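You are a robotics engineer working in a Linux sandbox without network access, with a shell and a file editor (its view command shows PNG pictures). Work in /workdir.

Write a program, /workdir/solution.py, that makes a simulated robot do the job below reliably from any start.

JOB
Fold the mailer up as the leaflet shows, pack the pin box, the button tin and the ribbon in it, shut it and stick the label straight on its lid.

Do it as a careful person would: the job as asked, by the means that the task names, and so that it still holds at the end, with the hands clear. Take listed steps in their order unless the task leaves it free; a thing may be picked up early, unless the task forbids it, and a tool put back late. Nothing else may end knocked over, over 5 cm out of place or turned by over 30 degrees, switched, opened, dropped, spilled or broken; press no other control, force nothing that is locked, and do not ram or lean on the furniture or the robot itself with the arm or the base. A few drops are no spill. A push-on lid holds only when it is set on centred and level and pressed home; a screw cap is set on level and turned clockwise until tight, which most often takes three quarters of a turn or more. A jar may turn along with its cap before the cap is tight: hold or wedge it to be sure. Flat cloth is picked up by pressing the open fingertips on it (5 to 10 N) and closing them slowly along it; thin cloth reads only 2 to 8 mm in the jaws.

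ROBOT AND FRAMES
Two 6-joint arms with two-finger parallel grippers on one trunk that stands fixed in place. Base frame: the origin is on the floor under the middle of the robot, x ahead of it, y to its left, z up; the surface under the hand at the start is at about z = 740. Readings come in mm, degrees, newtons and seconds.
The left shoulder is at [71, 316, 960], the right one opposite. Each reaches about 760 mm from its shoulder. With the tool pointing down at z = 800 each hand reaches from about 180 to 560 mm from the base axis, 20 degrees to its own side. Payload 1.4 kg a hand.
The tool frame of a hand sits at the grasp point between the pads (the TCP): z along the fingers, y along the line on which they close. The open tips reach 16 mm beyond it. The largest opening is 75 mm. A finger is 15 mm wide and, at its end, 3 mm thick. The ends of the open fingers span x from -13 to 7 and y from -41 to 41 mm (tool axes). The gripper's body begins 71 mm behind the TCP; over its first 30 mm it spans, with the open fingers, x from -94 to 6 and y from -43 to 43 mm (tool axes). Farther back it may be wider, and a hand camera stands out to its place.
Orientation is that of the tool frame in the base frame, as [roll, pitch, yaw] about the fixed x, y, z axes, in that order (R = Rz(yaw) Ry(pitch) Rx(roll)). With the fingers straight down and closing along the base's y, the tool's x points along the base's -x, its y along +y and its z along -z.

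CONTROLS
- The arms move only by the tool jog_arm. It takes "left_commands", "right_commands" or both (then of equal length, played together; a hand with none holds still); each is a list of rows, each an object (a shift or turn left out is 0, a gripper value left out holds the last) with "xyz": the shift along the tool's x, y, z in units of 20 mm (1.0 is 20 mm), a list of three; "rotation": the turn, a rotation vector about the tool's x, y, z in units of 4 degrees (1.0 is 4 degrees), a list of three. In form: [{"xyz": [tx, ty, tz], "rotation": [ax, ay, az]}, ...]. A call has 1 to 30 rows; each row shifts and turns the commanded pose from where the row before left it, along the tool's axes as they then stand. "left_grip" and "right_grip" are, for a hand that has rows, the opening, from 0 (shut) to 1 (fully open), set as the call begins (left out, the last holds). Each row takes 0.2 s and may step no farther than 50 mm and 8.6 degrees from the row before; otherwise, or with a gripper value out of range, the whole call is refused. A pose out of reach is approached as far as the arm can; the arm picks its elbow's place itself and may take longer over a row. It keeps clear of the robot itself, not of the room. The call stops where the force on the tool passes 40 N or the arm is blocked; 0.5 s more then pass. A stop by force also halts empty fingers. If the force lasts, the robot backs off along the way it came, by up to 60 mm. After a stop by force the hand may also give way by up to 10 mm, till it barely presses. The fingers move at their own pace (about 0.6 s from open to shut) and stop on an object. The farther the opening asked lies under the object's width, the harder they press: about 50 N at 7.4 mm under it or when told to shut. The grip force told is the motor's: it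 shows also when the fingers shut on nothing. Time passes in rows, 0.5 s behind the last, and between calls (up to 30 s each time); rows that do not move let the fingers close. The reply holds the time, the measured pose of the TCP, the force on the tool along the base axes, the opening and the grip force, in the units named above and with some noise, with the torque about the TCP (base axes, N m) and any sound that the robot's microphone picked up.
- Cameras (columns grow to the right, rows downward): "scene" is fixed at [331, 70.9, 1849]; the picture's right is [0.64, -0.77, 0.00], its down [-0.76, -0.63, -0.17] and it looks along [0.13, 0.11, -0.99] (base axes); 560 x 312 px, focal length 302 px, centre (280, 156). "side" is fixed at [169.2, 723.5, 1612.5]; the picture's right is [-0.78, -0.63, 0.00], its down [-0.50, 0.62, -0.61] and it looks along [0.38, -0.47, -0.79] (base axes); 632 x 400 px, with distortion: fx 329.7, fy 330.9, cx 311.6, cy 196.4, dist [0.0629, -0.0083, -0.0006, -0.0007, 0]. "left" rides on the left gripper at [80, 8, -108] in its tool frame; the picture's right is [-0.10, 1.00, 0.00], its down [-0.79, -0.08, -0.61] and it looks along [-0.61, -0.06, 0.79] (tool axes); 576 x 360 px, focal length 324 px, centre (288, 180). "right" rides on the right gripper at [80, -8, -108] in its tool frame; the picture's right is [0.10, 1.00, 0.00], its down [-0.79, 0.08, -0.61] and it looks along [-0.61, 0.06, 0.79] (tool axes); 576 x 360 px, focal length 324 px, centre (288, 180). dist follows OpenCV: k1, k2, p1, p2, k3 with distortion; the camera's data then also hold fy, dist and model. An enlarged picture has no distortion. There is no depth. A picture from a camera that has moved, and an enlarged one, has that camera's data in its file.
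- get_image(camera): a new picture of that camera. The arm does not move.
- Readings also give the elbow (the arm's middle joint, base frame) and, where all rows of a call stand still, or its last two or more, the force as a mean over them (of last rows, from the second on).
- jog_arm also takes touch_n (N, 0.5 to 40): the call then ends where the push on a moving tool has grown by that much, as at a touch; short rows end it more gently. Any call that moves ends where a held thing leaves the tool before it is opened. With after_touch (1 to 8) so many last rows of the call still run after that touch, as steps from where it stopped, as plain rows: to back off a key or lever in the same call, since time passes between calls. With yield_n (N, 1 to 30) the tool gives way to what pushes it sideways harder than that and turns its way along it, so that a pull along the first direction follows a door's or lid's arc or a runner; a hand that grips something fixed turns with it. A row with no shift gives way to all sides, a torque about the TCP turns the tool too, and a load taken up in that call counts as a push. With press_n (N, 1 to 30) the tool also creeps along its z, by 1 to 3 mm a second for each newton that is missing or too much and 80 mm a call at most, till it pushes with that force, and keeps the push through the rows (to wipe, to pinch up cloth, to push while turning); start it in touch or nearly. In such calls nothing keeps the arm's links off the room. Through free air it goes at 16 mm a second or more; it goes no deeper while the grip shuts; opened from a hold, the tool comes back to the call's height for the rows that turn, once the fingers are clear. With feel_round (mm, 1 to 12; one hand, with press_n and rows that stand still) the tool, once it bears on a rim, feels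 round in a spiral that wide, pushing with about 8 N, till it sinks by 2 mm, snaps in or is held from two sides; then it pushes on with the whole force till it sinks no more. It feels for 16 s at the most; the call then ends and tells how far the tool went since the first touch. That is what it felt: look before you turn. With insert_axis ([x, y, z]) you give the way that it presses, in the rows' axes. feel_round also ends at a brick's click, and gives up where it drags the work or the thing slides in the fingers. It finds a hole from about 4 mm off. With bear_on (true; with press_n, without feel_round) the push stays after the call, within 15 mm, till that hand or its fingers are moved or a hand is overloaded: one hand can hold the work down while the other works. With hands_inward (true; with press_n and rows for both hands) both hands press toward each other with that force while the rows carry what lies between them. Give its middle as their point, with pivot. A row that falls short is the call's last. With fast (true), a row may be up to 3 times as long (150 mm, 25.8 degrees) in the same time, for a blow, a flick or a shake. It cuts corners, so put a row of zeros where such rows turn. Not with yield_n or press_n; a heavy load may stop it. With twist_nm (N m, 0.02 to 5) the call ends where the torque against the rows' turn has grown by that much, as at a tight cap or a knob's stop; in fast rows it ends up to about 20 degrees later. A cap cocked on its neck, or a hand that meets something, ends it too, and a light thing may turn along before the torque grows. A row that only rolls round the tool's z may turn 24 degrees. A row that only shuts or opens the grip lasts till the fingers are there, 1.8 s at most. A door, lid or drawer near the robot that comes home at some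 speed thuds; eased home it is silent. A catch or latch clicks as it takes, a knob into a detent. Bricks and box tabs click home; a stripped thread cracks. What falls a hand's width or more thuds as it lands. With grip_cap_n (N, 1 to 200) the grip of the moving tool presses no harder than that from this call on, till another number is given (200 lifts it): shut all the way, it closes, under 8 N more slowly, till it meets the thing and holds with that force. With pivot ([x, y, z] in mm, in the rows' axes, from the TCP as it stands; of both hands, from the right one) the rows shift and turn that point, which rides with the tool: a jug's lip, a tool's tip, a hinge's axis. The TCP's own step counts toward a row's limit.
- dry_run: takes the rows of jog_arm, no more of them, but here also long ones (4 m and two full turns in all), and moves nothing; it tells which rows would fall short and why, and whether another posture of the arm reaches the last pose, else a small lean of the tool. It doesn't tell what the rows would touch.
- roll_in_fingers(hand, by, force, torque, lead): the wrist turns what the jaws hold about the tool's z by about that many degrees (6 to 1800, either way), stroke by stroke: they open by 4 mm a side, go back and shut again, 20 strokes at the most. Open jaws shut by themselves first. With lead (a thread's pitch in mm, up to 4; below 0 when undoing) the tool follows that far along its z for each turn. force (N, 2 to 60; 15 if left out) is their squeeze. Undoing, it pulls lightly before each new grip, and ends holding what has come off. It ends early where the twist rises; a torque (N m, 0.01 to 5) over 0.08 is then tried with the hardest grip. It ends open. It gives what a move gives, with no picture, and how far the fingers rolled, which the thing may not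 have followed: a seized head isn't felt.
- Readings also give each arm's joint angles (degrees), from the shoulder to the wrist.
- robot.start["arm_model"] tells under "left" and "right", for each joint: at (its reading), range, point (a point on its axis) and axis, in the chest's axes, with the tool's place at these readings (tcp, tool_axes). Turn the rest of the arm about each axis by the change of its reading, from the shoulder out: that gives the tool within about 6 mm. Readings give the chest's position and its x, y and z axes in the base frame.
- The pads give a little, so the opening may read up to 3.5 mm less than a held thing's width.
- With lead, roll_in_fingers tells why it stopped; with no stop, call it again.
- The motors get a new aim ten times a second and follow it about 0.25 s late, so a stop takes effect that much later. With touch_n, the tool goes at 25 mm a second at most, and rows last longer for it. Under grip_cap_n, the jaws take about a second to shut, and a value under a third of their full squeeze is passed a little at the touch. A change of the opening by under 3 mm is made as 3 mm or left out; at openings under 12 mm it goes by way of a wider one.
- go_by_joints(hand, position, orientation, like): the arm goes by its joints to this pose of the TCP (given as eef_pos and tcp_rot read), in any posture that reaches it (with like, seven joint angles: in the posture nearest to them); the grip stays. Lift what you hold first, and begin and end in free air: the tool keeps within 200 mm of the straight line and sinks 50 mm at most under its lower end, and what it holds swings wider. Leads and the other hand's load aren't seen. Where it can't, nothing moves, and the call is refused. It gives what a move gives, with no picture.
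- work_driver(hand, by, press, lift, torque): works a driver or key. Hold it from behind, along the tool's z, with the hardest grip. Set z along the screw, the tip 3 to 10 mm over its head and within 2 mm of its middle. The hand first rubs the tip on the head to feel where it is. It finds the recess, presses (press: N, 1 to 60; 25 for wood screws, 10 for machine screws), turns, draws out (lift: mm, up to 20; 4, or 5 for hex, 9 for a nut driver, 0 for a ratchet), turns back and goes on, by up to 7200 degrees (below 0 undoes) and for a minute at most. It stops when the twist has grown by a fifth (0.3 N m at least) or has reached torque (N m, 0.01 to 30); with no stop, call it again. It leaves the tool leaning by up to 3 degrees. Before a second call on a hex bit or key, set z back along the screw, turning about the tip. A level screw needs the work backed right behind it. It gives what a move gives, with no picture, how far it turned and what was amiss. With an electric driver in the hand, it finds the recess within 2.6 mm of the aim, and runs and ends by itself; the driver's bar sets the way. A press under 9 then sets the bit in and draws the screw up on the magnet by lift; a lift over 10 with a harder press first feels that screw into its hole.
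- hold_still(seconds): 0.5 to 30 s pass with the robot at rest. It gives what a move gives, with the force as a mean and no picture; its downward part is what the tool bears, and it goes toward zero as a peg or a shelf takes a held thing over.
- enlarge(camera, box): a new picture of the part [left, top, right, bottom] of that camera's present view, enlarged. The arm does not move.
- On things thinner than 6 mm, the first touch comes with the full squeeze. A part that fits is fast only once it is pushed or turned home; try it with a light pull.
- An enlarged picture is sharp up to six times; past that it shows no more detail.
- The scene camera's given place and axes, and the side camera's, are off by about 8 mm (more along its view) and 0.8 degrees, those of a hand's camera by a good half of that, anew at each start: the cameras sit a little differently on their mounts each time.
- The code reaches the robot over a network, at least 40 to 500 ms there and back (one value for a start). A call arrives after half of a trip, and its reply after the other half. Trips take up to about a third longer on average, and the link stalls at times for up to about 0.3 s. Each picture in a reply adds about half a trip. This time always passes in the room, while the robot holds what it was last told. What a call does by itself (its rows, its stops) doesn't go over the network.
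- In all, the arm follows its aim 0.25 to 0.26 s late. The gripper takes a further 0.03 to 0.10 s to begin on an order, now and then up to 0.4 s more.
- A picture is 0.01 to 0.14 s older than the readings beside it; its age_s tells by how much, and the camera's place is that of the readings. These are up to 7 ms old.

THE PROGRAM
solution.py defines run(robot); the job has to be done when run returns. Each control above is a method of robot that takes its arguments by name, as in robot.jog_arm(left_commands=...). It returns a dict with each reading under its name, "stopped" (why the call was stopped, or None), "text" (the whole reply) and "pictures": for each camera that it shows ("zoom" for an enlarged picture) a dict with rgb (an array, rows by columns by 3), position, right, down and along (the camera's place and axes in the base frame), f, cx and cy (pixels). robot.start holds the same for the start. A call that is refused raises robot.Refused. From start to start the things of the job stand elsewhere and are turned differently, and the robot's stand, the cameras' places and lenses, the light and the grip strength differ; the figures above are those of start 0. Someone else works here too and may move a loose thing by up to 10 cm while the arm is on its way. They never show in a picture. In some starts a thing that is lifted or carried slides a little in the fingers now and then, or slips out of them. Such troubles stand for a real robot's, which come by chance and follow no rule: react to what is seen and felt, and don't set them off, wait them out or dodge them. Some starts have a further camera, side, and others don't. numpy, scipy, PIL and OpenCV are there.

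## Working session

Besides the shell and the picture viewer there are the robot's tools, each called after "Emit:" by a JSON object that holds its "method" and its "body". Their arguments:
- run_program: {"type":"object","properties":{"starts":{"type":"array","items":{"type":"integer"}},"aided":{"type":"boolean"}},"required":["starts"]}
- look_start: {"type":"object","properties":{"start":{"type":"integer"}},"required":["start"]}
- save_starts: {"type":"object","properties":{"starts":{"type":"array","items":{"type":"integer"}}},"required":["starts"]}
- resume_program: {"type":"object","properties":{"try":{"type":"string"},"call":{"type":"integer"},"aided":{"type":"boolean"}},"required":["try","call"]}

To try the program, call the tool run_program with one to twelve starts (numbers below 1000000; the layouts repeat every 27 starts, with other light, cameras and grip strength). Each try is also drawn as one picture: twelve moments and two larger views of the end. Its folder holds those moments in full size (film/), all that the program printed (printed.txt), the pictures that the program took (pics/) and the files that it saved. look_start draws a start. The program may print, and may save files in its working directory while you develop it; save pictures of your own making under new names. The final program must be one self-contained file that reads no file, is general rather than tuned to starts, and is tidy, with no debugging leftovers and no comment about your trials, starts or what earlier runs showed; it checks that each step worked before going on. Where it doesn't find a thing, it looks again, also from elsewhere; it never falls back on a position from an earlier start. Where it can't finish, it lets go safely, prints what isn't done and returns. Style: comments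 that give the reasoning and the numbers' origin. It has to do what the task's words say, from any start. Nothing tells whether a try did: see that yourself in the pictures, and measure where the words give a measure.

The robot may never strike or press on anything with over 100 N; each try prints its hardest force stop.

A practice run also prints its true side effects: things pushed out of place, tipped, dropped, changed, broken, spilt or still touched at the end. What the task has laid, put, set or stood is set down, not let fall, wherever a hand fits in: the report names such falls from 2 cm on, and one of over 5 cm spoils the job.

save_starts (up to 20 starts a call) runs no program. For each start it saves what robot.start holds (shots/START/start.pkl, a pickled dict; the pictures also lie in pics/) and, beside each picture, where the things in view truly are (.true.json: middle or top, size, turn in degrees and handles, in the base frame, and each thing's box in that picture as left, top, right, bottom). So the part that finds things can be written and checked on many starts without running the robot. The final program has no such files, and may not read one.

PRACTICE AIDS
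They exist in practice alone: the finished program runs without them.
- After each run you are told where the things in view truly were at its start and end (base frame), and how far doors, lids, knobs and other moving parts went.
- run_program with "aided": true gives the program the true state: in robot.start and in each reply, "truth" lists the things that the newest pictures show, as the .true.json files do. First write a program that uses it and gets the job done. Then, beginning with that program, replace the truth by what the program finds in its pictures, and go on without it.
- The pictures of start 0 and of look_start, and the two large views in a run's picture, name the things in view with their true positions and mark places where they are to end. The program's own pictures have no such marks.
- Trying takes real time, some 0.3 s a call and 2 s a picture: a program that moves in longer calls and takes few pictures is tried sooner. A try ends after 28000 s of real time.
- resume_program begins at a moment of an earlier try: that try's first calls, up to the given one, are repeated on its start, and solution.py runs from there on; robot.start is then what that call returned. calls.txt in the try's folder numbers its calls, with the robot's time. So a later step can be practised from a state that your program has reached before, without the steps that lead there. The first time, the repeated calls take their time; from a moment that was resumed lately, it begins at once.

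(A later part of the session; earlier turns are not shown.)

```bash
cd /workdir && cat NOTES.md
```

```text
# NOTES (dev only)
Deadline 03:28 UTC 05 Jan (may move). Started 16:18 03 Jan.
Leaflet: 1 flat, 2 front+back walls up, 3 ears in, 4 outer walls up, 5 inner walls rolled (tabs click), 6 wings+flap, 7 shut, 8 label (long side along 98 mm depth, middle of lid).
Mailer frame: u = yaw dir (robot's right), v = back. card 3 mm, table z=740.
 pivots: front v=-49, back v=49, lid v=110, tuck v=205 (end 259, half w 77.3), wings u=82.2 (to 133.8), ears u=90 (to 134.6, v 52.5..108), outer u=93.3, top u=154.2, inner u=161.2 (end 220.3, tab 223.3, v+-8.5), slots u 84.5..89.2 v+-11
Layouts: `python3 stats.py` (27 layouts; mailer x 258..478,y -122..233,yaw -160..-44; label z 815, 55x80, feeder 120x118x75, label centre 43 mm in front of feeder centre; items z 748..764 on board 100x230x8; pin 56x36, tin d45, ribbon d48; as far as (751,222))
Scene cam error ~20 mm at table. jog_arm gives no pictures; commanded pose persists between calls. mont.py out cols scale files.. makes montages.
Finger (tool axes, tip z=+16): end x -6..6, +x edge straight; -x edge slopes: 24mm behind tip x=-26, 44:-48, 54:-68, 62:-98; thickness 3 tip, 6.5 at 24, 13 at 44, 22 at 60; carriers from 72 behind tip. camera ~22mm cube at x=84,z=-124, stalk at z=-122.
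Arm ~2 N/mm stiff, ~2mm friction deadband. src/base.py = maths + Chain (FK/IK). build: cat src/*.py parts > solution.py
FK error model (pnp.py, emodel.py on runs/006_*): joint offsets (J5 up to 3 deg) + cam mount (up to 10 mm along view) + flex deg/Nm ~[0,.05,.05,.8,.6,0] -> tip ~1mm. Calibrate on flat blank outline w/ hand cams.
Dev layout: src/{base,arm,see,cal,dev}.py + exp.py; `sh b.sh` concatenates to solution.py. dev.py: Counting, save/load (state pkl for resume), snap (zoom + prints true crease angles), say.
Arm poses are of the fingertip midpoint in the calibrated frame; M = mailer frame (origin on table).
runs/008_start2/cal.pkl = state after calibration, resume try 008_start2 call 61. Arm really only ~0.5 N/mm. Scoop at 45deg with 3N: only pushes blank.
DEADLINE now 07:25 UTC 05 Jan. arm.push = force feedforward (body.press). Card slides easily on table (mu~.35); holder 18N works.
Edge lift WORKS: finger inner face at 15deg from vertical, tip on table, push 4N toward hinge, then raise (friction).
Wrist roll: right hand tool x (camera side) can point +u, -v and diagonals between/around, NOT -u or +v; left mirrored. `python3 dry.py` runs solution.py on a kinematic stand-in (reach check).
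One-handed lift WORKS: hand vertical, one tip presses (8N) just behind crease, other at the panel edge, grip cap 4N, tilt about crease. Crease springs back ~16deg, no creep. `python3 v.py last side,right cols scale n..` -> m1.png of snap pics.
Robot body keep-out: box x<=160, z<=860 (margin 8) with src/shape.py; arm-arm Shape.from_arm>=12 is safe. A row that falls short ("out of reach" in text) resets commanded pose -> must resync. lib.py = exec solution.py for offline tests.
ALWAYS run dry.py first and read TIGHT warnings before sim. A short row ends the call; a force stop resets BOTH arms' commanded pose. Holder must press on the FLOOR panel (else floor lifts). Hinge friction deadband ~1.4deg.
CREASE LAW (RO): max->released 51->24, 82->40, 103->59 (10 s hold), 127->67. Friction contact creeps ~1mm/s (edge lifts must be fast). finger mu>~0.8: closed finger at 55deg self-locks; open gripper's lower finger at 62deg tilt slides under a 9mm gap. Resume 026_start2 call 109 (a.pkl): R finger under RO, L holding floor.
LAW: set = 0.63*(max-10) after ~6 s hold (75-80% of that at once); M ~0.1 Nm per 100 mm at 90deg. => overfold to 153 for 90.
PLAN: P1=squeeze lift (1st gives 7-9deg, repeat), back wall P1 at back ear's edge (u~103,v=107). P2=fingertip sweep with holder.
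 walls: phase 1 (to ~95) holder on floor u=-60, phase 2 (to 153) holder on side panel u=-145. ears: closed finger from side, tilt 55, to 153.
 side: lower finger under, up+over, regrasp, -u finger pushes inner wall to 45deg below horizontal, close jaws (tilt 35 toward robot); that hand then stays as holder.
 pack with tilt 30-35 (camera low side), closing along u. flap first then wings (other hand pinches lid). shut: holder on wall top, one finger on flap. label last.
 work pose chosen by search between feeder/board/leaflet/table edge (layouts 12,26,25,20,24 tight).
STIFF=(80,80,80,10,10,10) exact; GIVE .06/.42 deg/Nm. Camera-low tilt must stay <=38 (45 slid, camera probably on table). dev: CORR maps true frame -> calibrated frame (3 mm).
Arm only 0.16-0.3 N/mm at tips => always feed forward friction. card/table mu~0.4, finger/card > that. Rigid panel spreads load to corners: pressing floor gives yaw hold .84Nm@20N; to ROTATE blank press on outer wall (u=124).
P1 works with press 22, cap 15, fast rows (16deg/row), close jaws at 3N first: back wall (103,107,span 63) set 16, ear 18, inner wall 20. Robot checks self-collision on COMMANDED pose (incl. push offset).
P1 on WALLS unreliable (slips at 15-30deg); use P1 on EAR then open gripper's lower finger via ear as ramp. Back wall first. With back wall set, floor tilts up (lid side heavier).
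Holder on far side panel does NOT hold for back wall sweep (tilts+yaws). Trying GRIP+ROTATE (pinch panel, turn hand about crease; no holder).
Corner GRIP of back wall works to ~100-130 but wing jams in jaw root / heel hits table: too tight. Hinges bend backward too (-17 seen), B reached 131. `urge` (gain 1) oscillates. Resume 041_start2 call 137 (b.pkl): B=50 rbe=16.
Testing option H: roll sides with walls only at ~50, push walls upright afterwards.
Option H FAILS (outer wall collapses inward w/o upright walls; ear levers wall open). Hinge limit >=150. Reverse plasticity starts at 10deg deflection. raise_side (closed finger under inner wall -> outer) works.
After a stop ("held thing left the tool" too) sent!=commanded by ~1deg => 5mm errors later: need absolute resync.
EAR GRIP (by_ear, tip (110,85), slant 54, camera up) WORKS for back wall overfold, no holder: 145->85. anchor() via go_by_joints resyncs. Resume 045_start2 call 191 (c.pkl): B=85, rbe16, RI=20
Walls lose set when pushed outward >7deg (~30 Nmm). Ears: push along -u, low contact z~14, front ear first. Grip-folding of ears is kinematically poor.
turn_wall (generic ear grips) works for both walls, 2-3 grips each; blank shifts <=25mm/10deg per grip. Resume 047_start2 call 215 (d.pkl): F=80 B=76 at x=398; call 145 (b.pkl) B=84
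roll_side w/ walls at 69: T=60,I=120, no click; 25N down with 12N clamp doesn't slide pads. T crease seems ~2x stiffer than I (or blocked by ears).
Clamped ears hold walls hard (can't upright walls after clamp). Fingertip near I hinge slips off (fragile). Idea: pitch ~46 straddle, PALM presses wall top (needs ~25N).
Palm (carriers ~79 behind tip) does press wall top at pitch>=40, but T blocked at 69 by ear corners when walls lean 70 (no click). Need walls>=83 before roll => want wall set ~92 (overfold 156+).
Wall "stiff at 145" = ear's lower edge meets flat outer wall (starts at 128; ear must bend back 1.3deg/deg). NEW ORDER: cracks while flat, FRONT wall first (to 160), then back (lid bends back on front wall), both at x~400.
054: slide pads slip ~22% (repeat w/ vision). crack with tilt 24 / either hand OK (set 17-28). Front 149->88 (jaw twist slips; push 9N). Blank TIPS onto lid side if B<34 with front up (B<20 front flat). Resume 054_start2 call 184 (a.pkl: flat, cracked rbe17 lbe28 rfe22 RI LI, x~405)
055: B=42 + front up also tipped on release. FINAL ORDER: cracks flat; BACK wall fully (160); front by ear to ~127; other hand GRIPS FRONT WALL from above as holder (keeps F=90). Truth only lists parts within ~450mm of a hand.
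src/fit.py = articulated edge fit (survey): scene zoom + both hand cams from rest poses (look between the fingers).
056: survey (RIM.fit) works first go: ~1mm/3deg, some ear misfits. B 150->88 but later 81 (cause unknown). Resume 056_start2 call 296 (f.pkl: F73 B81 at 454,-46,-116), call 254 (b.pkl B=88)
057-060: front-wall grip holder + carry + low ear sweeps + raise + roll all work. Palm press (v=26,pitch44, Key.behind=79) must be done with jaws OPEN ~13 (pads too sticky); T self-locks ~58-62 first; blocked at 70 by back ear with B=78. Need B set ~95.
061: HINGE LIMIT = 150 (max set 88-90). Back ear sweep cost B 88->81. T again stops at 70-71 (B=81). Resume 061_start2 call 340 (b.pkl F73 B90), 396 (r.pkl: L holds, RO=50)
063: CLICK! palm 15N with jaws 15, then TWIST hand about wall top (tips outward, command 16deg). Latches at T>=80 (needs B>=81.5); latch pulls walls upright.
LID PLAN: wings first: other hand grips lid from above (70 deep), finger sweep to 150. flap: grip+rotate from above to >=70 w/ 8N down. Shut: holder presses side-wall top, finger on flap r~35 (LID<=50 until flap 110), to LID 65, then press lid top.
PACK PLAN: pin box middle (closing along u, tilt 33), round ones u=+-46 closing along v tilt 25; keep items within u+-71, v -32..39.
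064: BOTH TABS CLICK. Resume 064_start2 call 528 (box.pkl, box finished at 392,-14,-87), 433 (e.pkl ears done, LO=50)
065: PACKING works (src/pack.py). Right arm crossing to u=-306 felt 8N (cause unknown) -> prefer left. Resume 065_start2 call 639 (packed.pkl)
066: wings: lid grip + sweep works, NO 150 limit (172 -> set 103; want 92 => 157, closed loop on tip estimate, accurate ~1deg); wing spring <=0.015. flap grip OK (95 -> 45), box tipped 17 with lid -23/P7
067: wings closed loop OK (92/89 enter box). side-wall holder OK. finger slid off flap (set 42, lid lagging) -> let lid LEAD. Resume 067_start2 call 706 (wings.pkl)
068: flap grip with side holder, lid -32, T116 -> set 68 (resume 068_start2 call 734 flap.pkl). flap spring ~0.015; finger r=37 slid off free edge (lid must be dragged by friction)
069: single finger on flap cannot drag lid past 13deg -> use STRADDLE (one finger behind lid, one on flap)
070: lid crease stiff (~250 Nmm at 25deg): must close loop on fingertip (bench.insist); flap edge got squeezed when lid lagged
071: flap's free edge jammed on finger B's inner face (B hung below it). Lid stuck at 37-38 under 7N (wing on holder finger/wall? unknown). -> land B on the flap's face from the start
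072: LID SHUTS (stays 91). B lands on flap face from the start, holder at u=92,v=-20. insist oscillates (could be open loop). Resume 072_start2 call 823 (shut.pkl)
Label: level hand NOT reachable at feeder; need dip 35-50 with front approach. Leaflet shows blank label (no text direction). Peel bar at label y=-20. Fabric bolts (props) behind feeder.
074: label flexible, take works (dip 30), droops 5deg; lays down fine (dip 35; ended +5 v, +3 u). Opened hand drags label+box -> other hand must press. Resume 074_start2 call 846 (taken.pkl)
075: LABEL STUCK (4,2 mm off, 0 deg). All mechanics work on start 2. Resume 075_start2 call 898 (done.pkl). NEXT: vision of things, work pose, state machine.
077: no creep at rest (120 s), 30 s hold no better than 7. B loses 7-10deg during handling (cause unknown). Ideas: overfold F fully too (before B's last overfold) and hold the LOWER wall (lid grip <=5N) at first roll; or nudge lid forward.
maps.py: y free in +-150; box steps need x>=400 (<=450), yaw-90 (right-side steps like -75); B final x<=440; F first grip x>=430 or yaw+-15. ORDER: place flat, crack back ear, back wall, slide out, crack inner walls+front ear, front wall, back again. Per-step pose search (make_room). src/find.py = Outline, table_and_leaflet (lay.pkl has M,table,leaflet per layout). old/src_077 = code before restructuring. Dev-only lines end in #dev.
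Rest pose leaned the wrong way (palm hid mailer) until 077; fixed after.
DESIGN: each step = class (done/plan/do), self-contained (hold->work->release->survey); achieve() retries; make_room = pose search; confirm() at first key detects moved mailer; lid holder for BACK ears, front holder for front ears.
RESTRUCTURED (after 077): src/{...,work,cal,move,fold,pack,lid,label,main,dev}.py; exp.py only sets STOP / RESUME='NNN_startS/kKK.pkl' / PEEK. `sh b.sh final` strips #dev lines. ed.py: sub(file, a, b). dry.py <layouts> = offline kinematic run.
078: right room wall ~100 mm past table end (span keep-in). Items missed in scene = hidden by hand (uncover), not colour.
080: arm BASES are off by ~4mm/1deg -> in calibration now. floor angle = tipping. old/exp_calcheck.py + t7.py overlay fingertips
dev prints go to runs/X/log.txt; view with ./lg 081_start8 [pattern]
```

```bash
cd /workdir && cat src/base.py src/arm.py src/shape.py
```

```text
import contextlib
import copy
import functools
import itertools
import re

import numpy as np
import cv2
from scipy import ndimage
from scipy.optimize import least_squares
from scipy.spatial import cKDTree
from scipy.spatial.transform import Rotation as Rot

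X, Y, Z = np.eye(3)


class Trouble(Exception):
    """A step that could not be done; the text says which."""


class Moved(Trouble):
    """A thing is no longer where it was seen, and has not been touched."""


# ---------------------------------------------------------------------------------------------- geometry

def vec(*a):
    return np.array(a, float)


def unit(a):
    a = np.asarray(a, float)
    return a / np.linalg.norm(a)


def sin(deg):
    return np.sin(np.radians(deg))


def cos(deg):
    return np.cos(np.radians(deg))


def way(deg):
    return vec(cos(deg), sin(deg), 0)


def heading(v):
    return np.degrees(np.arctan2(v[1], v[0]))


def wrap(deg, period=360):
    return (deg + period / 2) % period - period / 2


def turn(axis, deg):
    return cv2.Rodrigues(unit(axis) * np.radians(deg))[0]


def rotvec(R):
    return Rot.from_matrix(R).as_rotvec()


def pose(p, R=np.eye(3)):
    T = np.eye(4)
    T[:3, :3], T[:3, 3] = R, p
    return T


def nudge(x):
    """A small pose change from six numbers: mm and a rotation vector in degrees."""
    return pose(x[:3], cv2.Rodrigues(np.radians(x[3:6]))[0])


def inv(T):
    return pose(-T[:3, :3].T @ T[:3, 3], T[:3, :3].T)


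def apply(T, pts):
    return np.asarray(pts, float) @ T[:3, :3].T + T[:3, 3]


def shifted(T, by):
    return pose(T[:3, 3] + by, T[:3, :3])


def about(point, axis, deg):
    R = turn(axis, deg)
    return pose(point - R @ np.asarray(point, float), R)


def axes(z, x=None, y=None):
    """Tool axes with the fingers along z, and x or y as near as can be to the given one."""
    z = unit(z)
    x = np.cross(y, z) if x is None else np.asarray(x, float)
    x = unit(x - z * (z @ x))
    return np.column_stack([x, np.cross(z, x), z])


def between(A, B, t):
    R = A[:3, :3] @ cv2.Rodrigues(t * rotvec(A[:3, :3].T @ B[:3, :3]))[0]
    return pose(A[:3, 3] + t * (B[:3, 3] - A[:3, 3]), R)


def gap(A, B):
    return np.linalg.norm(A[:3, 3] - B[:3, 3]), np.degrees(np.linalg.norm(rotvec(A[:3, :3].T @ B[:3, :3])))


def cross(a, b):
    """np.cross for rows of three, without its overhead."""
    return a[..., [1, 2, 0]] * b[..., [2, 0, 1]] - a[..., [2, 0, 1]] * b[..., [1, 2, 0]]


class Chain:
    """The arm's six joints, from robot.start["arm_model"] (its third entry is a dummy)."""
    REAL = [0, 1, 3, 4, 5, 6]
    # Rough masses (kg) of upper arm, forearm, the two wrist links and the gripper of an arm this size.
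    MASS = np.triu(np.tile([1.2, 1.0, 0.45, 0.35, 0.6], (6, 1)), -1)

    def __init__(self, model, chest):
        self.q0 = np.array(model['at'])[self.REAL]
        self.axis = np.array([unit(a) for a in np.array(model['axis'])[self.REAL]])
        self.point = np.array(model['point'])[self.REAL] + chest
        self.lo, self.hi = np.array(model['range'])[self.REAL].T
        self.tool = pose(np.array(model['tcp']) + chest, Rot.from_matrix(np.array(model['tool_axes']).T).as_matrix())
        self.K = np.array([[[0, -a[2], a[1]], [a[2], 0, -a[0]], [-a[1], a[0], 0]] for a in self.axis])
        self.KK = self.K @ self.K

    def joints(self, q):
        """Tool pose, and each joint's axis and point, at these angles."""
        a = np.radians(q - self.q0)[:, None, None]
        Rs = np.eye(3) + np.sin(a) * self.K + (1 - np.cos(a)) * self.KK
        R, t, ax, pt = np.eye(3), np.zeros(3), [], []
        for Ri, w, p in zip(Rs, self.axis, self.point):
            ax.append(R @ w)
            pt.append(R @ p + t)
            R = R @ Ri
            t = pt[-1] - R @ p
        return pose(t, R) @ self.tool, np.array(ax), np.array(pt)

    def fk(self, q):
        return self.joints(q)[0]

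    def weight(self, q):
        """Torque of the arm's own weight on each joint (N m)."""
        T, ax, pt = self.joints(q)
        middles = np.vstack([(pt[1:4] + pt[2:5]) / 2, pt[5], apply(T, [-44, 0, -90])])
        lever = self.MASS @ middles - self.MASS.sum(1)[:, None] * pt
        return 9.81e-3 * (cross(lever, -Z) * ax).sum(1)

    def ik(self, T, q, lever=200):
        """Joint angles for T near q, and what is left of the error (mm; a turn counts at this lever)."""
        q, last = np.array(q, float), np.inf
        for i in range(40):
            F, ax, pt = self.joints(q)
            e = np.r_[T[:3, 3] - F[:3, 3], lever * cv2.Rodrigues(T[:3, :3] @ F[:3, :3].T)[0].ravel()]
            left = np.linalg.norm(e)
            if left < 0.05 or (i > 8 and left > 0.995 * last):
                break
            last = left
            J = np.vstack([cross(ax, F[:3, 3] - pt).T, lever * ax.T])
            damp = lever ** 2 / 400 * np.eye(6)
            dq = np.degrees(np.linalg.solve(J.T @ J + damp, J.T @ e))
            pinned = ((q <= self.lo) & (dq < 0)) | ((q >= self.hi) & (dq > 0))
            if pinned.any():
                J[:, pinned] = 0
                dq = np.degrees(np.linalg.solve(J.T @ J + damp, J.T @ e))
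            q = np.clip(q + dq * min(1, 25 / (np.abs(dq).max() + 1e-9)), self.lo, self.hi)
        return q, left


# ---------------------------------------------------------------------------------------------- the arms

TIP = 16.0                                      # the fingertips lie this far beyond the TCP
FLEX = vec(0, 0.05, 0.05, 0.75, 0.55, 0)        # degrees that each joint sags, unseen by its motor, per N m of weight
GIVE = vec(0.06, 0.06, 0.06, 0.42, 0.42, 0.42)  # the same per N m of push, from pressing a fingertip on the table
STICK = vec(0.28, 0.65, 0.45, 0.38, 0.40, 0.45)  # degrees by which friction lets each joint trail its aim
STIFF = vec(80, 80, 80, 10, 10, 10)             # N m per radian between a joint and its aim


class Arm:
    """One arm. Poses are those of the point between the fingertips, where it truly is (see calibrate)."""

    def __init__(self, name, start):
        self.name = name
        self.side = 1 if name == 'right' else -1
        self.chain = Chain(start['arm_model'][name], np.array(start['chest position']))
        self.offset = np.zeros(6)               # error of each motor's zero, degrees
        self.base = np.eye(4)                   # error of the place where it is bolted on
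        self.read(start)
        self.mount = inv(self.reading) @ Picture(start['pictures'][name]).T
        self.grip = 1.0
        self.load = 0                           # how far beyond the fingertips the middle of a carried thing lies
        self.contact = np.zeros(3)              # where the hand pushes, from between the fingertips in tool axes
        self.resync()

    def read(self, reply):
        n = self.name
        self.reading = pose(reply[n + '_eef_pos'], Rot.from_euler('xyz', reply[n + '_tcp_rot'], degrees=True).as_matrix())
        self.q = self.chain.ik(self.reading, np.array(reply[n + '_joint angles'])[Chain.REAL])[0]
        self.force = np.array(reply.get(n + '_mean force', reply[n + '_force']))
        self.width = reply[n + '_width']

    def resync(self):
        """The robot takes its present pose as its aim at the start and after a stop."""
        self.sent, self.aim_q, self.lead = self.reading.copy(), self.q.copy(), np.zeros(6)
        self.wanted = self.q.copy()
        self.push = np.zeros(3)                 # force that the fingertips are to put on what they touch, N

    def corrected(self, errors):
        """Offset, mount and base with these errors, six for each."""
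        shoulder = pose(self.chain.point[0])
        return errors[:6], self.mount @ nudge(errors[6:12]), shoulder @ nudge(errors[12:]) @ inv(shoulder)

    def bend(self, q):
        return self.offset + FLEX * self.chain.weight(q)

    def tool(self, q):
        return self.base @ self.chain.fk(q + self.bend(q))

    def tips(self, q):
        return self.tool(q) @ pose(TIP * Z)

    @property
    def torque(self):
        """What the joints put on the things touched, from how far they trail their aims (N m)."""
        return STIFF * np.radians(self.wanted - self.q)

    @property
    def felt(self):
        """The force that the fingertip puts on what it touches. The joints with the least friction count most."""
        T, ax, pt = self.chain.joints(self.q)
        doubt = STIFF * np.radians(STICK)
        return np.linalg.lstsq(cross(ax, apply(T, TIP * Z + self.contact) - pt) / 1000 / doubt[:, None], self.torque / doubt, rcond=None)[0]

    @property
    def now(self):
        return self.tips(self.q - GIVE * self.torque)

    @property
    def aim(self):
        return self.tips(self.aim_q)

    def follow(self, T, q, lever=200):
        """Motor angles near q that put the fingertips at T, and the error left."""
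        true, left = self.chain.ik(inv(self.base) @ T @ pose(-TIP * Z), q + self.bend(q), lever)
        return true - self.bend(true - self.offset), left

    def solve(self, T):
        """As follow, but from any posture; joints at their very ends count as error."""
        best = None
        for seed in [self.aim_q] + [vec(self.aim_q[0], 30, 85, 35, 90, roll) for roll in (0, 85, -85)]:
            q, left = self.follow(T, seed)
            left += max(0, 1.5 - self.room(q))
            if best is None or left < best[1]:
                best = q, left
            if left < 0.5:
                break
        return best

    def watching(self, target, place):
        """Motor angles that bring the camera near place and show it the target clear of the fingers, 15 degrees off its axis."""
        def misses(q):
            camera = self.tool(q) @ self.mount
            return np.r_[camera[:3, 3] - place, 2000 * (unit(apply(inv(camera), target)) - vec(0, -sin(15), cos(15))), 0.05 * q]
        return least_squares(misses, vec(-30, 0, 95, 70, 55, -70), bounds=(self.chain.lo + 6, self.chain.hi - 6), max_nfev=25).x

    def room(self, q):
        return np.min(np.r_[q - self.chain.lo, self.chain.hi - q])

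    def row(self, q, fast=False):
        """The jog row toward q. Each joint is aimed ahead by its friction, in the way that it last moved."""
        if len(q) > 6:
            q, self.push = q[:6], q[6:]
        self.lead = np.clip(self.lead + 6 * (q - self.aim_q), -STICK, STICK)
        self.aim_q = q
        return self.send(fast)

    def strained(self, q, push, contact):
        """The angles to aim the soft joints at, so that they stand at q and push with that force."""
        T, ax, pt = self.chain.joints(q)
        return q + cross(ax, apply(T, TIP * Z + contact) - pt) @ push / 1000 * (np.degrees(1 / STIFF) + GIVE)

    def force_for(self, shift):
        """By how much the push has to grow to shift a free fingertip that far."""
        T, ax, pt = self.chain.joints(self.q)
        J = cross(ax, apply(T, TIP * Z + self.contact) - pt)
        return np.linalg.solve(J.T / STIFF @ J / 1000, shift)

    def send(self, fast=False):
        self.wanted = self.strained(self.aim_q, self.push, self.contact)
        T = self.chain.fk(np.clip(self.wanted + self.lead, self.chain.lo + 0.3, self.chain.hi - 0.3))
        d, a = gap(self.sent, T)
        T = between(self.sent, T, min(1, (3 if fast else 1) / max(d / 49.5, a / 8.5, 0.1)))
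        D, self.sent = inv(self.sent) @ T, T
        return {'xyz': (D[:3, 3] / 20).tolist(), 'rotation': (np.degrees(rotvec(D[:3, :3])) / 4).tolist()}


class Body:
    """Both arms and the cameras."""

    def __init__(self, robot):
        self.robot = robot
        self.left, self.right = Arm('left', robot.start), Arm('right', robot.start)
        self.arms = (self.left, self.right)
        self.overhead = Picture(robot.start['pictures']['scene']).T
        self.heard = ''

    def other(self, arm):
        return self.left if arm is self.right else self.right

    def take(self, reply):
        for arm in self.arms:
            arm.read(reply)
        self.heard += ''.join(line for line in reply['text'].splitlines() if line.startswith('heard'))
        return reply

    def play(self, paths, **options):
        """Run the paths {arm: motor angles} together.

        Card that springs out of the jaws stops a call, and so may the jolt when it gives under a push; then go on."""
        n, first, jolts = max(map(len, paths.values())), 0, 0
        while first < n:
            args, last = dict(options), min(n, first + 30)
            for arm, path in paths.items():
                args[arm.name + '_commands'] = [arm.row(path[min(i, len(path) - 1)], options.get('fast')) for i in range(first, last)]
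                args[arm.name + '_grip'] = arm.grip
            reply = self.take(self.robot.jog_arm(**args))
            stop = re.search(r'row (\d+) \((\w+) hand\): the (held thing|force)', reply['text'])
            jolts += bool(stop) and stop[3] == 'force'
            if stop and (stop[3] != 'force' or jolts < 3 and np.linalg.norm(getattr(self, stop[2]).push) > 10):
                self.anchor(*self.arms)
                paths = {arm: paths.get(arm, [arm.aim_q]) for arm in self.arms}
                last, n = first + int(stop[1]) - 1, n + 2
            elif reply['stopped'] or 'out of reach' in reply['text']:
                self.anchor(*self.arms)
                for arm in self.arms:
                    arm.resync()
                raise Trouble('an arm was stopped on its way')
            first = last

    def anchor(self, *arms):
        """After a stop the robot aims at wherever it was just then. Rows are relative, so give it a known aim."""
        for arm in arms:
            arm.sent = arm.reading
            self.take(self.robot.go_by_joints(hand=arm.name, position=arm.sent[:3, 3].tolist(), like=np.insert(arm.q, 2, 0).tolist(),
                                              orientation=Rot.from_matrix(arm.sent[:3, :3]).as_euler('xyz', degrees=True).tolist()))

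    def wait(self, seconds=0.5):
        self.take(self.robot.hold_still(seconds=seconds))

    def settle(self, *arms, within=0.8):
        """In free air: work off what friction has left between the fingertips and their aim."""
        for _ in range(5):
            off = [arm for arm in arms if gap(arm.now, arm.aim)[0] > within]
            if not off:
                return
            for arm in off:
                miss = arm.aim_q - arm.q
                back = (miss * arm.lead < 0) & (np.abs(miss) > 0.07)
                arm.lead = np.clip(np.where(back, 0.8 * STICK * np.sign(miss), arm.lead + miss), -2.5, 2.5)
            self.take(self.robot.jog_arm(**{arm.name + '_commands': [arm.send(), {}] for arm in off}))

    def eye(self, camera):
        arm = getattr(self, camera, None)
        return arm.tool(arm.q) @ arm.mount if arm else self.overhead

    def look(self, camera, box=None):
        """A new picture, with the calibrated place of its camera."""
        arm = getattr(self, camera, None)
        if box is None:
            pic = Picture(self.robot.get_image(camera=camera)['pictures'][camera])
        else:
            pic = Picture(self.robot.enlarge(camera=camera, box=[int(round(b)) for b in box])['pictures']['zoom'])
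        if arm:
            pic.q = arm.q.copy()
        pic.T = self.eye(camera)
        pic.doubts = vec(2, 2, 2, 0.5, 0.5, 0.5) if arm else np.full(6, 1e-3)     # mm and degrees that the camera may be off
        return pic

    def close_up(self, camera, pts, margin=30):
        """An enlarged picture of these points and that many mm around them."""
        pic = Picture(self.robot.start['pictures'][camera])
        pic.T = self.eye(camera)
        px, pad = pic.pixels(pts), margin * pic.f / np.linalg.norm(pts.mean(0) - pic.T[:3, 3])
        half = pic.size * np.clip(((np.ptp(px, axis=0) / 2 + pad) / pic.size).max(), 1 / 12, 1 / 2)
        middle = np.clip((px.min(0) + px.max(0)) / 2, half, pic.size - half)
        return self.look(camera, np.r_[middle - half, middle + half])


# ---------------------------------------------------------------------------------------------- room that an arm takes
# Measured from pictures of one hand taken by the other. Tool axes, from the fingertips, in mm.

FINGER_BACK = vec(0, 24, 44, 55, 68)        # distance behind the tip,
FINGER_HEEL = vec(-6, -26, -48, -62, -94)   # where its sloping edge lies there (the straight one is at x = 6),
FINGER_THICK = vec(3, 6.5, 12, 16, 22)      # and how thick it is
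PALM = 79                                   # the fingers' carriers bridge the jaws this far behind the tips
PLATE = np.array([[x, y, z] for x in (-94, -44, 6) for y in (-43, 0, 43) for z in (-87, -104)])
LENS = vec(85, 0, -133)
AXLE = vec(-44, 0, -133)                    # the last joint's axis, where the camera's stalk sits on it
WRIST = vec(-44, 0, -182)


def outside(*beyond):
    """Distance from a solid, given how far points lie beyond each of its faces; below zero inside."""
    b = np.array(beyond)
    return np.sqrt((np.maximum(b, 0) ** 2).sum(0)) + np.minimum(b.max(0), 0)


class Shape:
    """An arm in one posture: wedges for the fingers, a slab for their rails and balls for the rest."""

    def __init__(self, arm, q, width):
        T, _, joint = arm.chain.joints(q + arm.bend(q))
        joint = apply(arm.base, joint)
        self.T, self.width, self.shoulder = arm.base @ T @ pose(TIP * Z), width, joint[0]
        lens, axle, wrist = apply(self.T, [LENS - 8 * arm.side * Y, AXLE, WRIST])
        runs = [(lens, lens, 1, 17), (axle, lens, 8, 7), (axle, wrist, 3, 33), (joint[4], 1.35 * joint[4] - 0.35 * wrist, 2, 39),
                (joint[3], joint[3], 1, 44), (joint[3], joint[2], 7, 36), (joint[2], joint[1], 5, 42)]
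        runs += [(self.T[:3, 3], apply(self.T, arm.load * Z), 3, 30)] if arm.load else []
        self.balls = np.vstack([np.linspace(a, b, n) for a, b, n, _ in runs])
        self.radii = np.concatenate([np.full(n, r) for _, _, n, r in runs])

    def corners(self):
        fingers = [np.c_[x + 0 * FINGER_BACK, s * (self.width / 2 + FINGER_THICK), -FINGER_BACK] for x in (FINGER_HEEL, 6) for s in (1, -1)]
        return apply(self.T, np.vstack(fingers + [PLATE]))

    def from_fingers(self, pts):
        x, y, z = apply(inv(self.T), pts).T
        y = np.abs(y) - self.width / 2
        return outside(np.maximum(-y, y - np.interp(-z, FINGER_BACK, FINGER_THICK)), np.maximum(z, -87 - z),
                       np.maximum(x - 6, 0.65 * (np.interp(-z, FINGER_BACK, FINGER_HEEL) - x)))

    def from_rest(self, pts):
        x, y, z = apply(inv(self.T), pts).T
        balls = np.sqrt(np.maximum((pts ** 2).sum(1)[:, None] + (self.balls ** 2).sum(1) - 2 * pts @ self.balls.T, 0)) - self.radii
        return np.minimum(outside(np.abs(x + 44) - 50, np.abs(y) - 43, np.abs(z + 95.5) - 8.5), balls.min(1))

    def points(self):
        corners = self.corners()
        return np.vstack([corners, self.balls]), np.r_[np.zeros(len(corners)), self.radii]

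    def from_arm(self, other):
        return min((np.minimum(a.from_fingers(pts), a.from_rest(pts)) - radii).min()
                   for a, (pts, radii) in ((self, other.points()), (other, self.points())))

    def from_trunk(self):
        """From the trunk's front and top, as dry runs tell them, and with the hand from the arm's own base."""
        pts, radii = self.points()
        base = outside(np.linalg.norm((pts - self.shoulder)[:, :2], axis=1) - 70, pts[:, 2] - 1030) - radii
        return min((outside(pts[:, 0] - 170, pts[:, 2] - 865) - radii).min(), base[:-12].min())

    def hides(self, point, eye):
        sight = np.linspace(point, eye, 60)
        return min(self.from_fingers(sight).min(), self.from_rest(sight).min()) < 45
```

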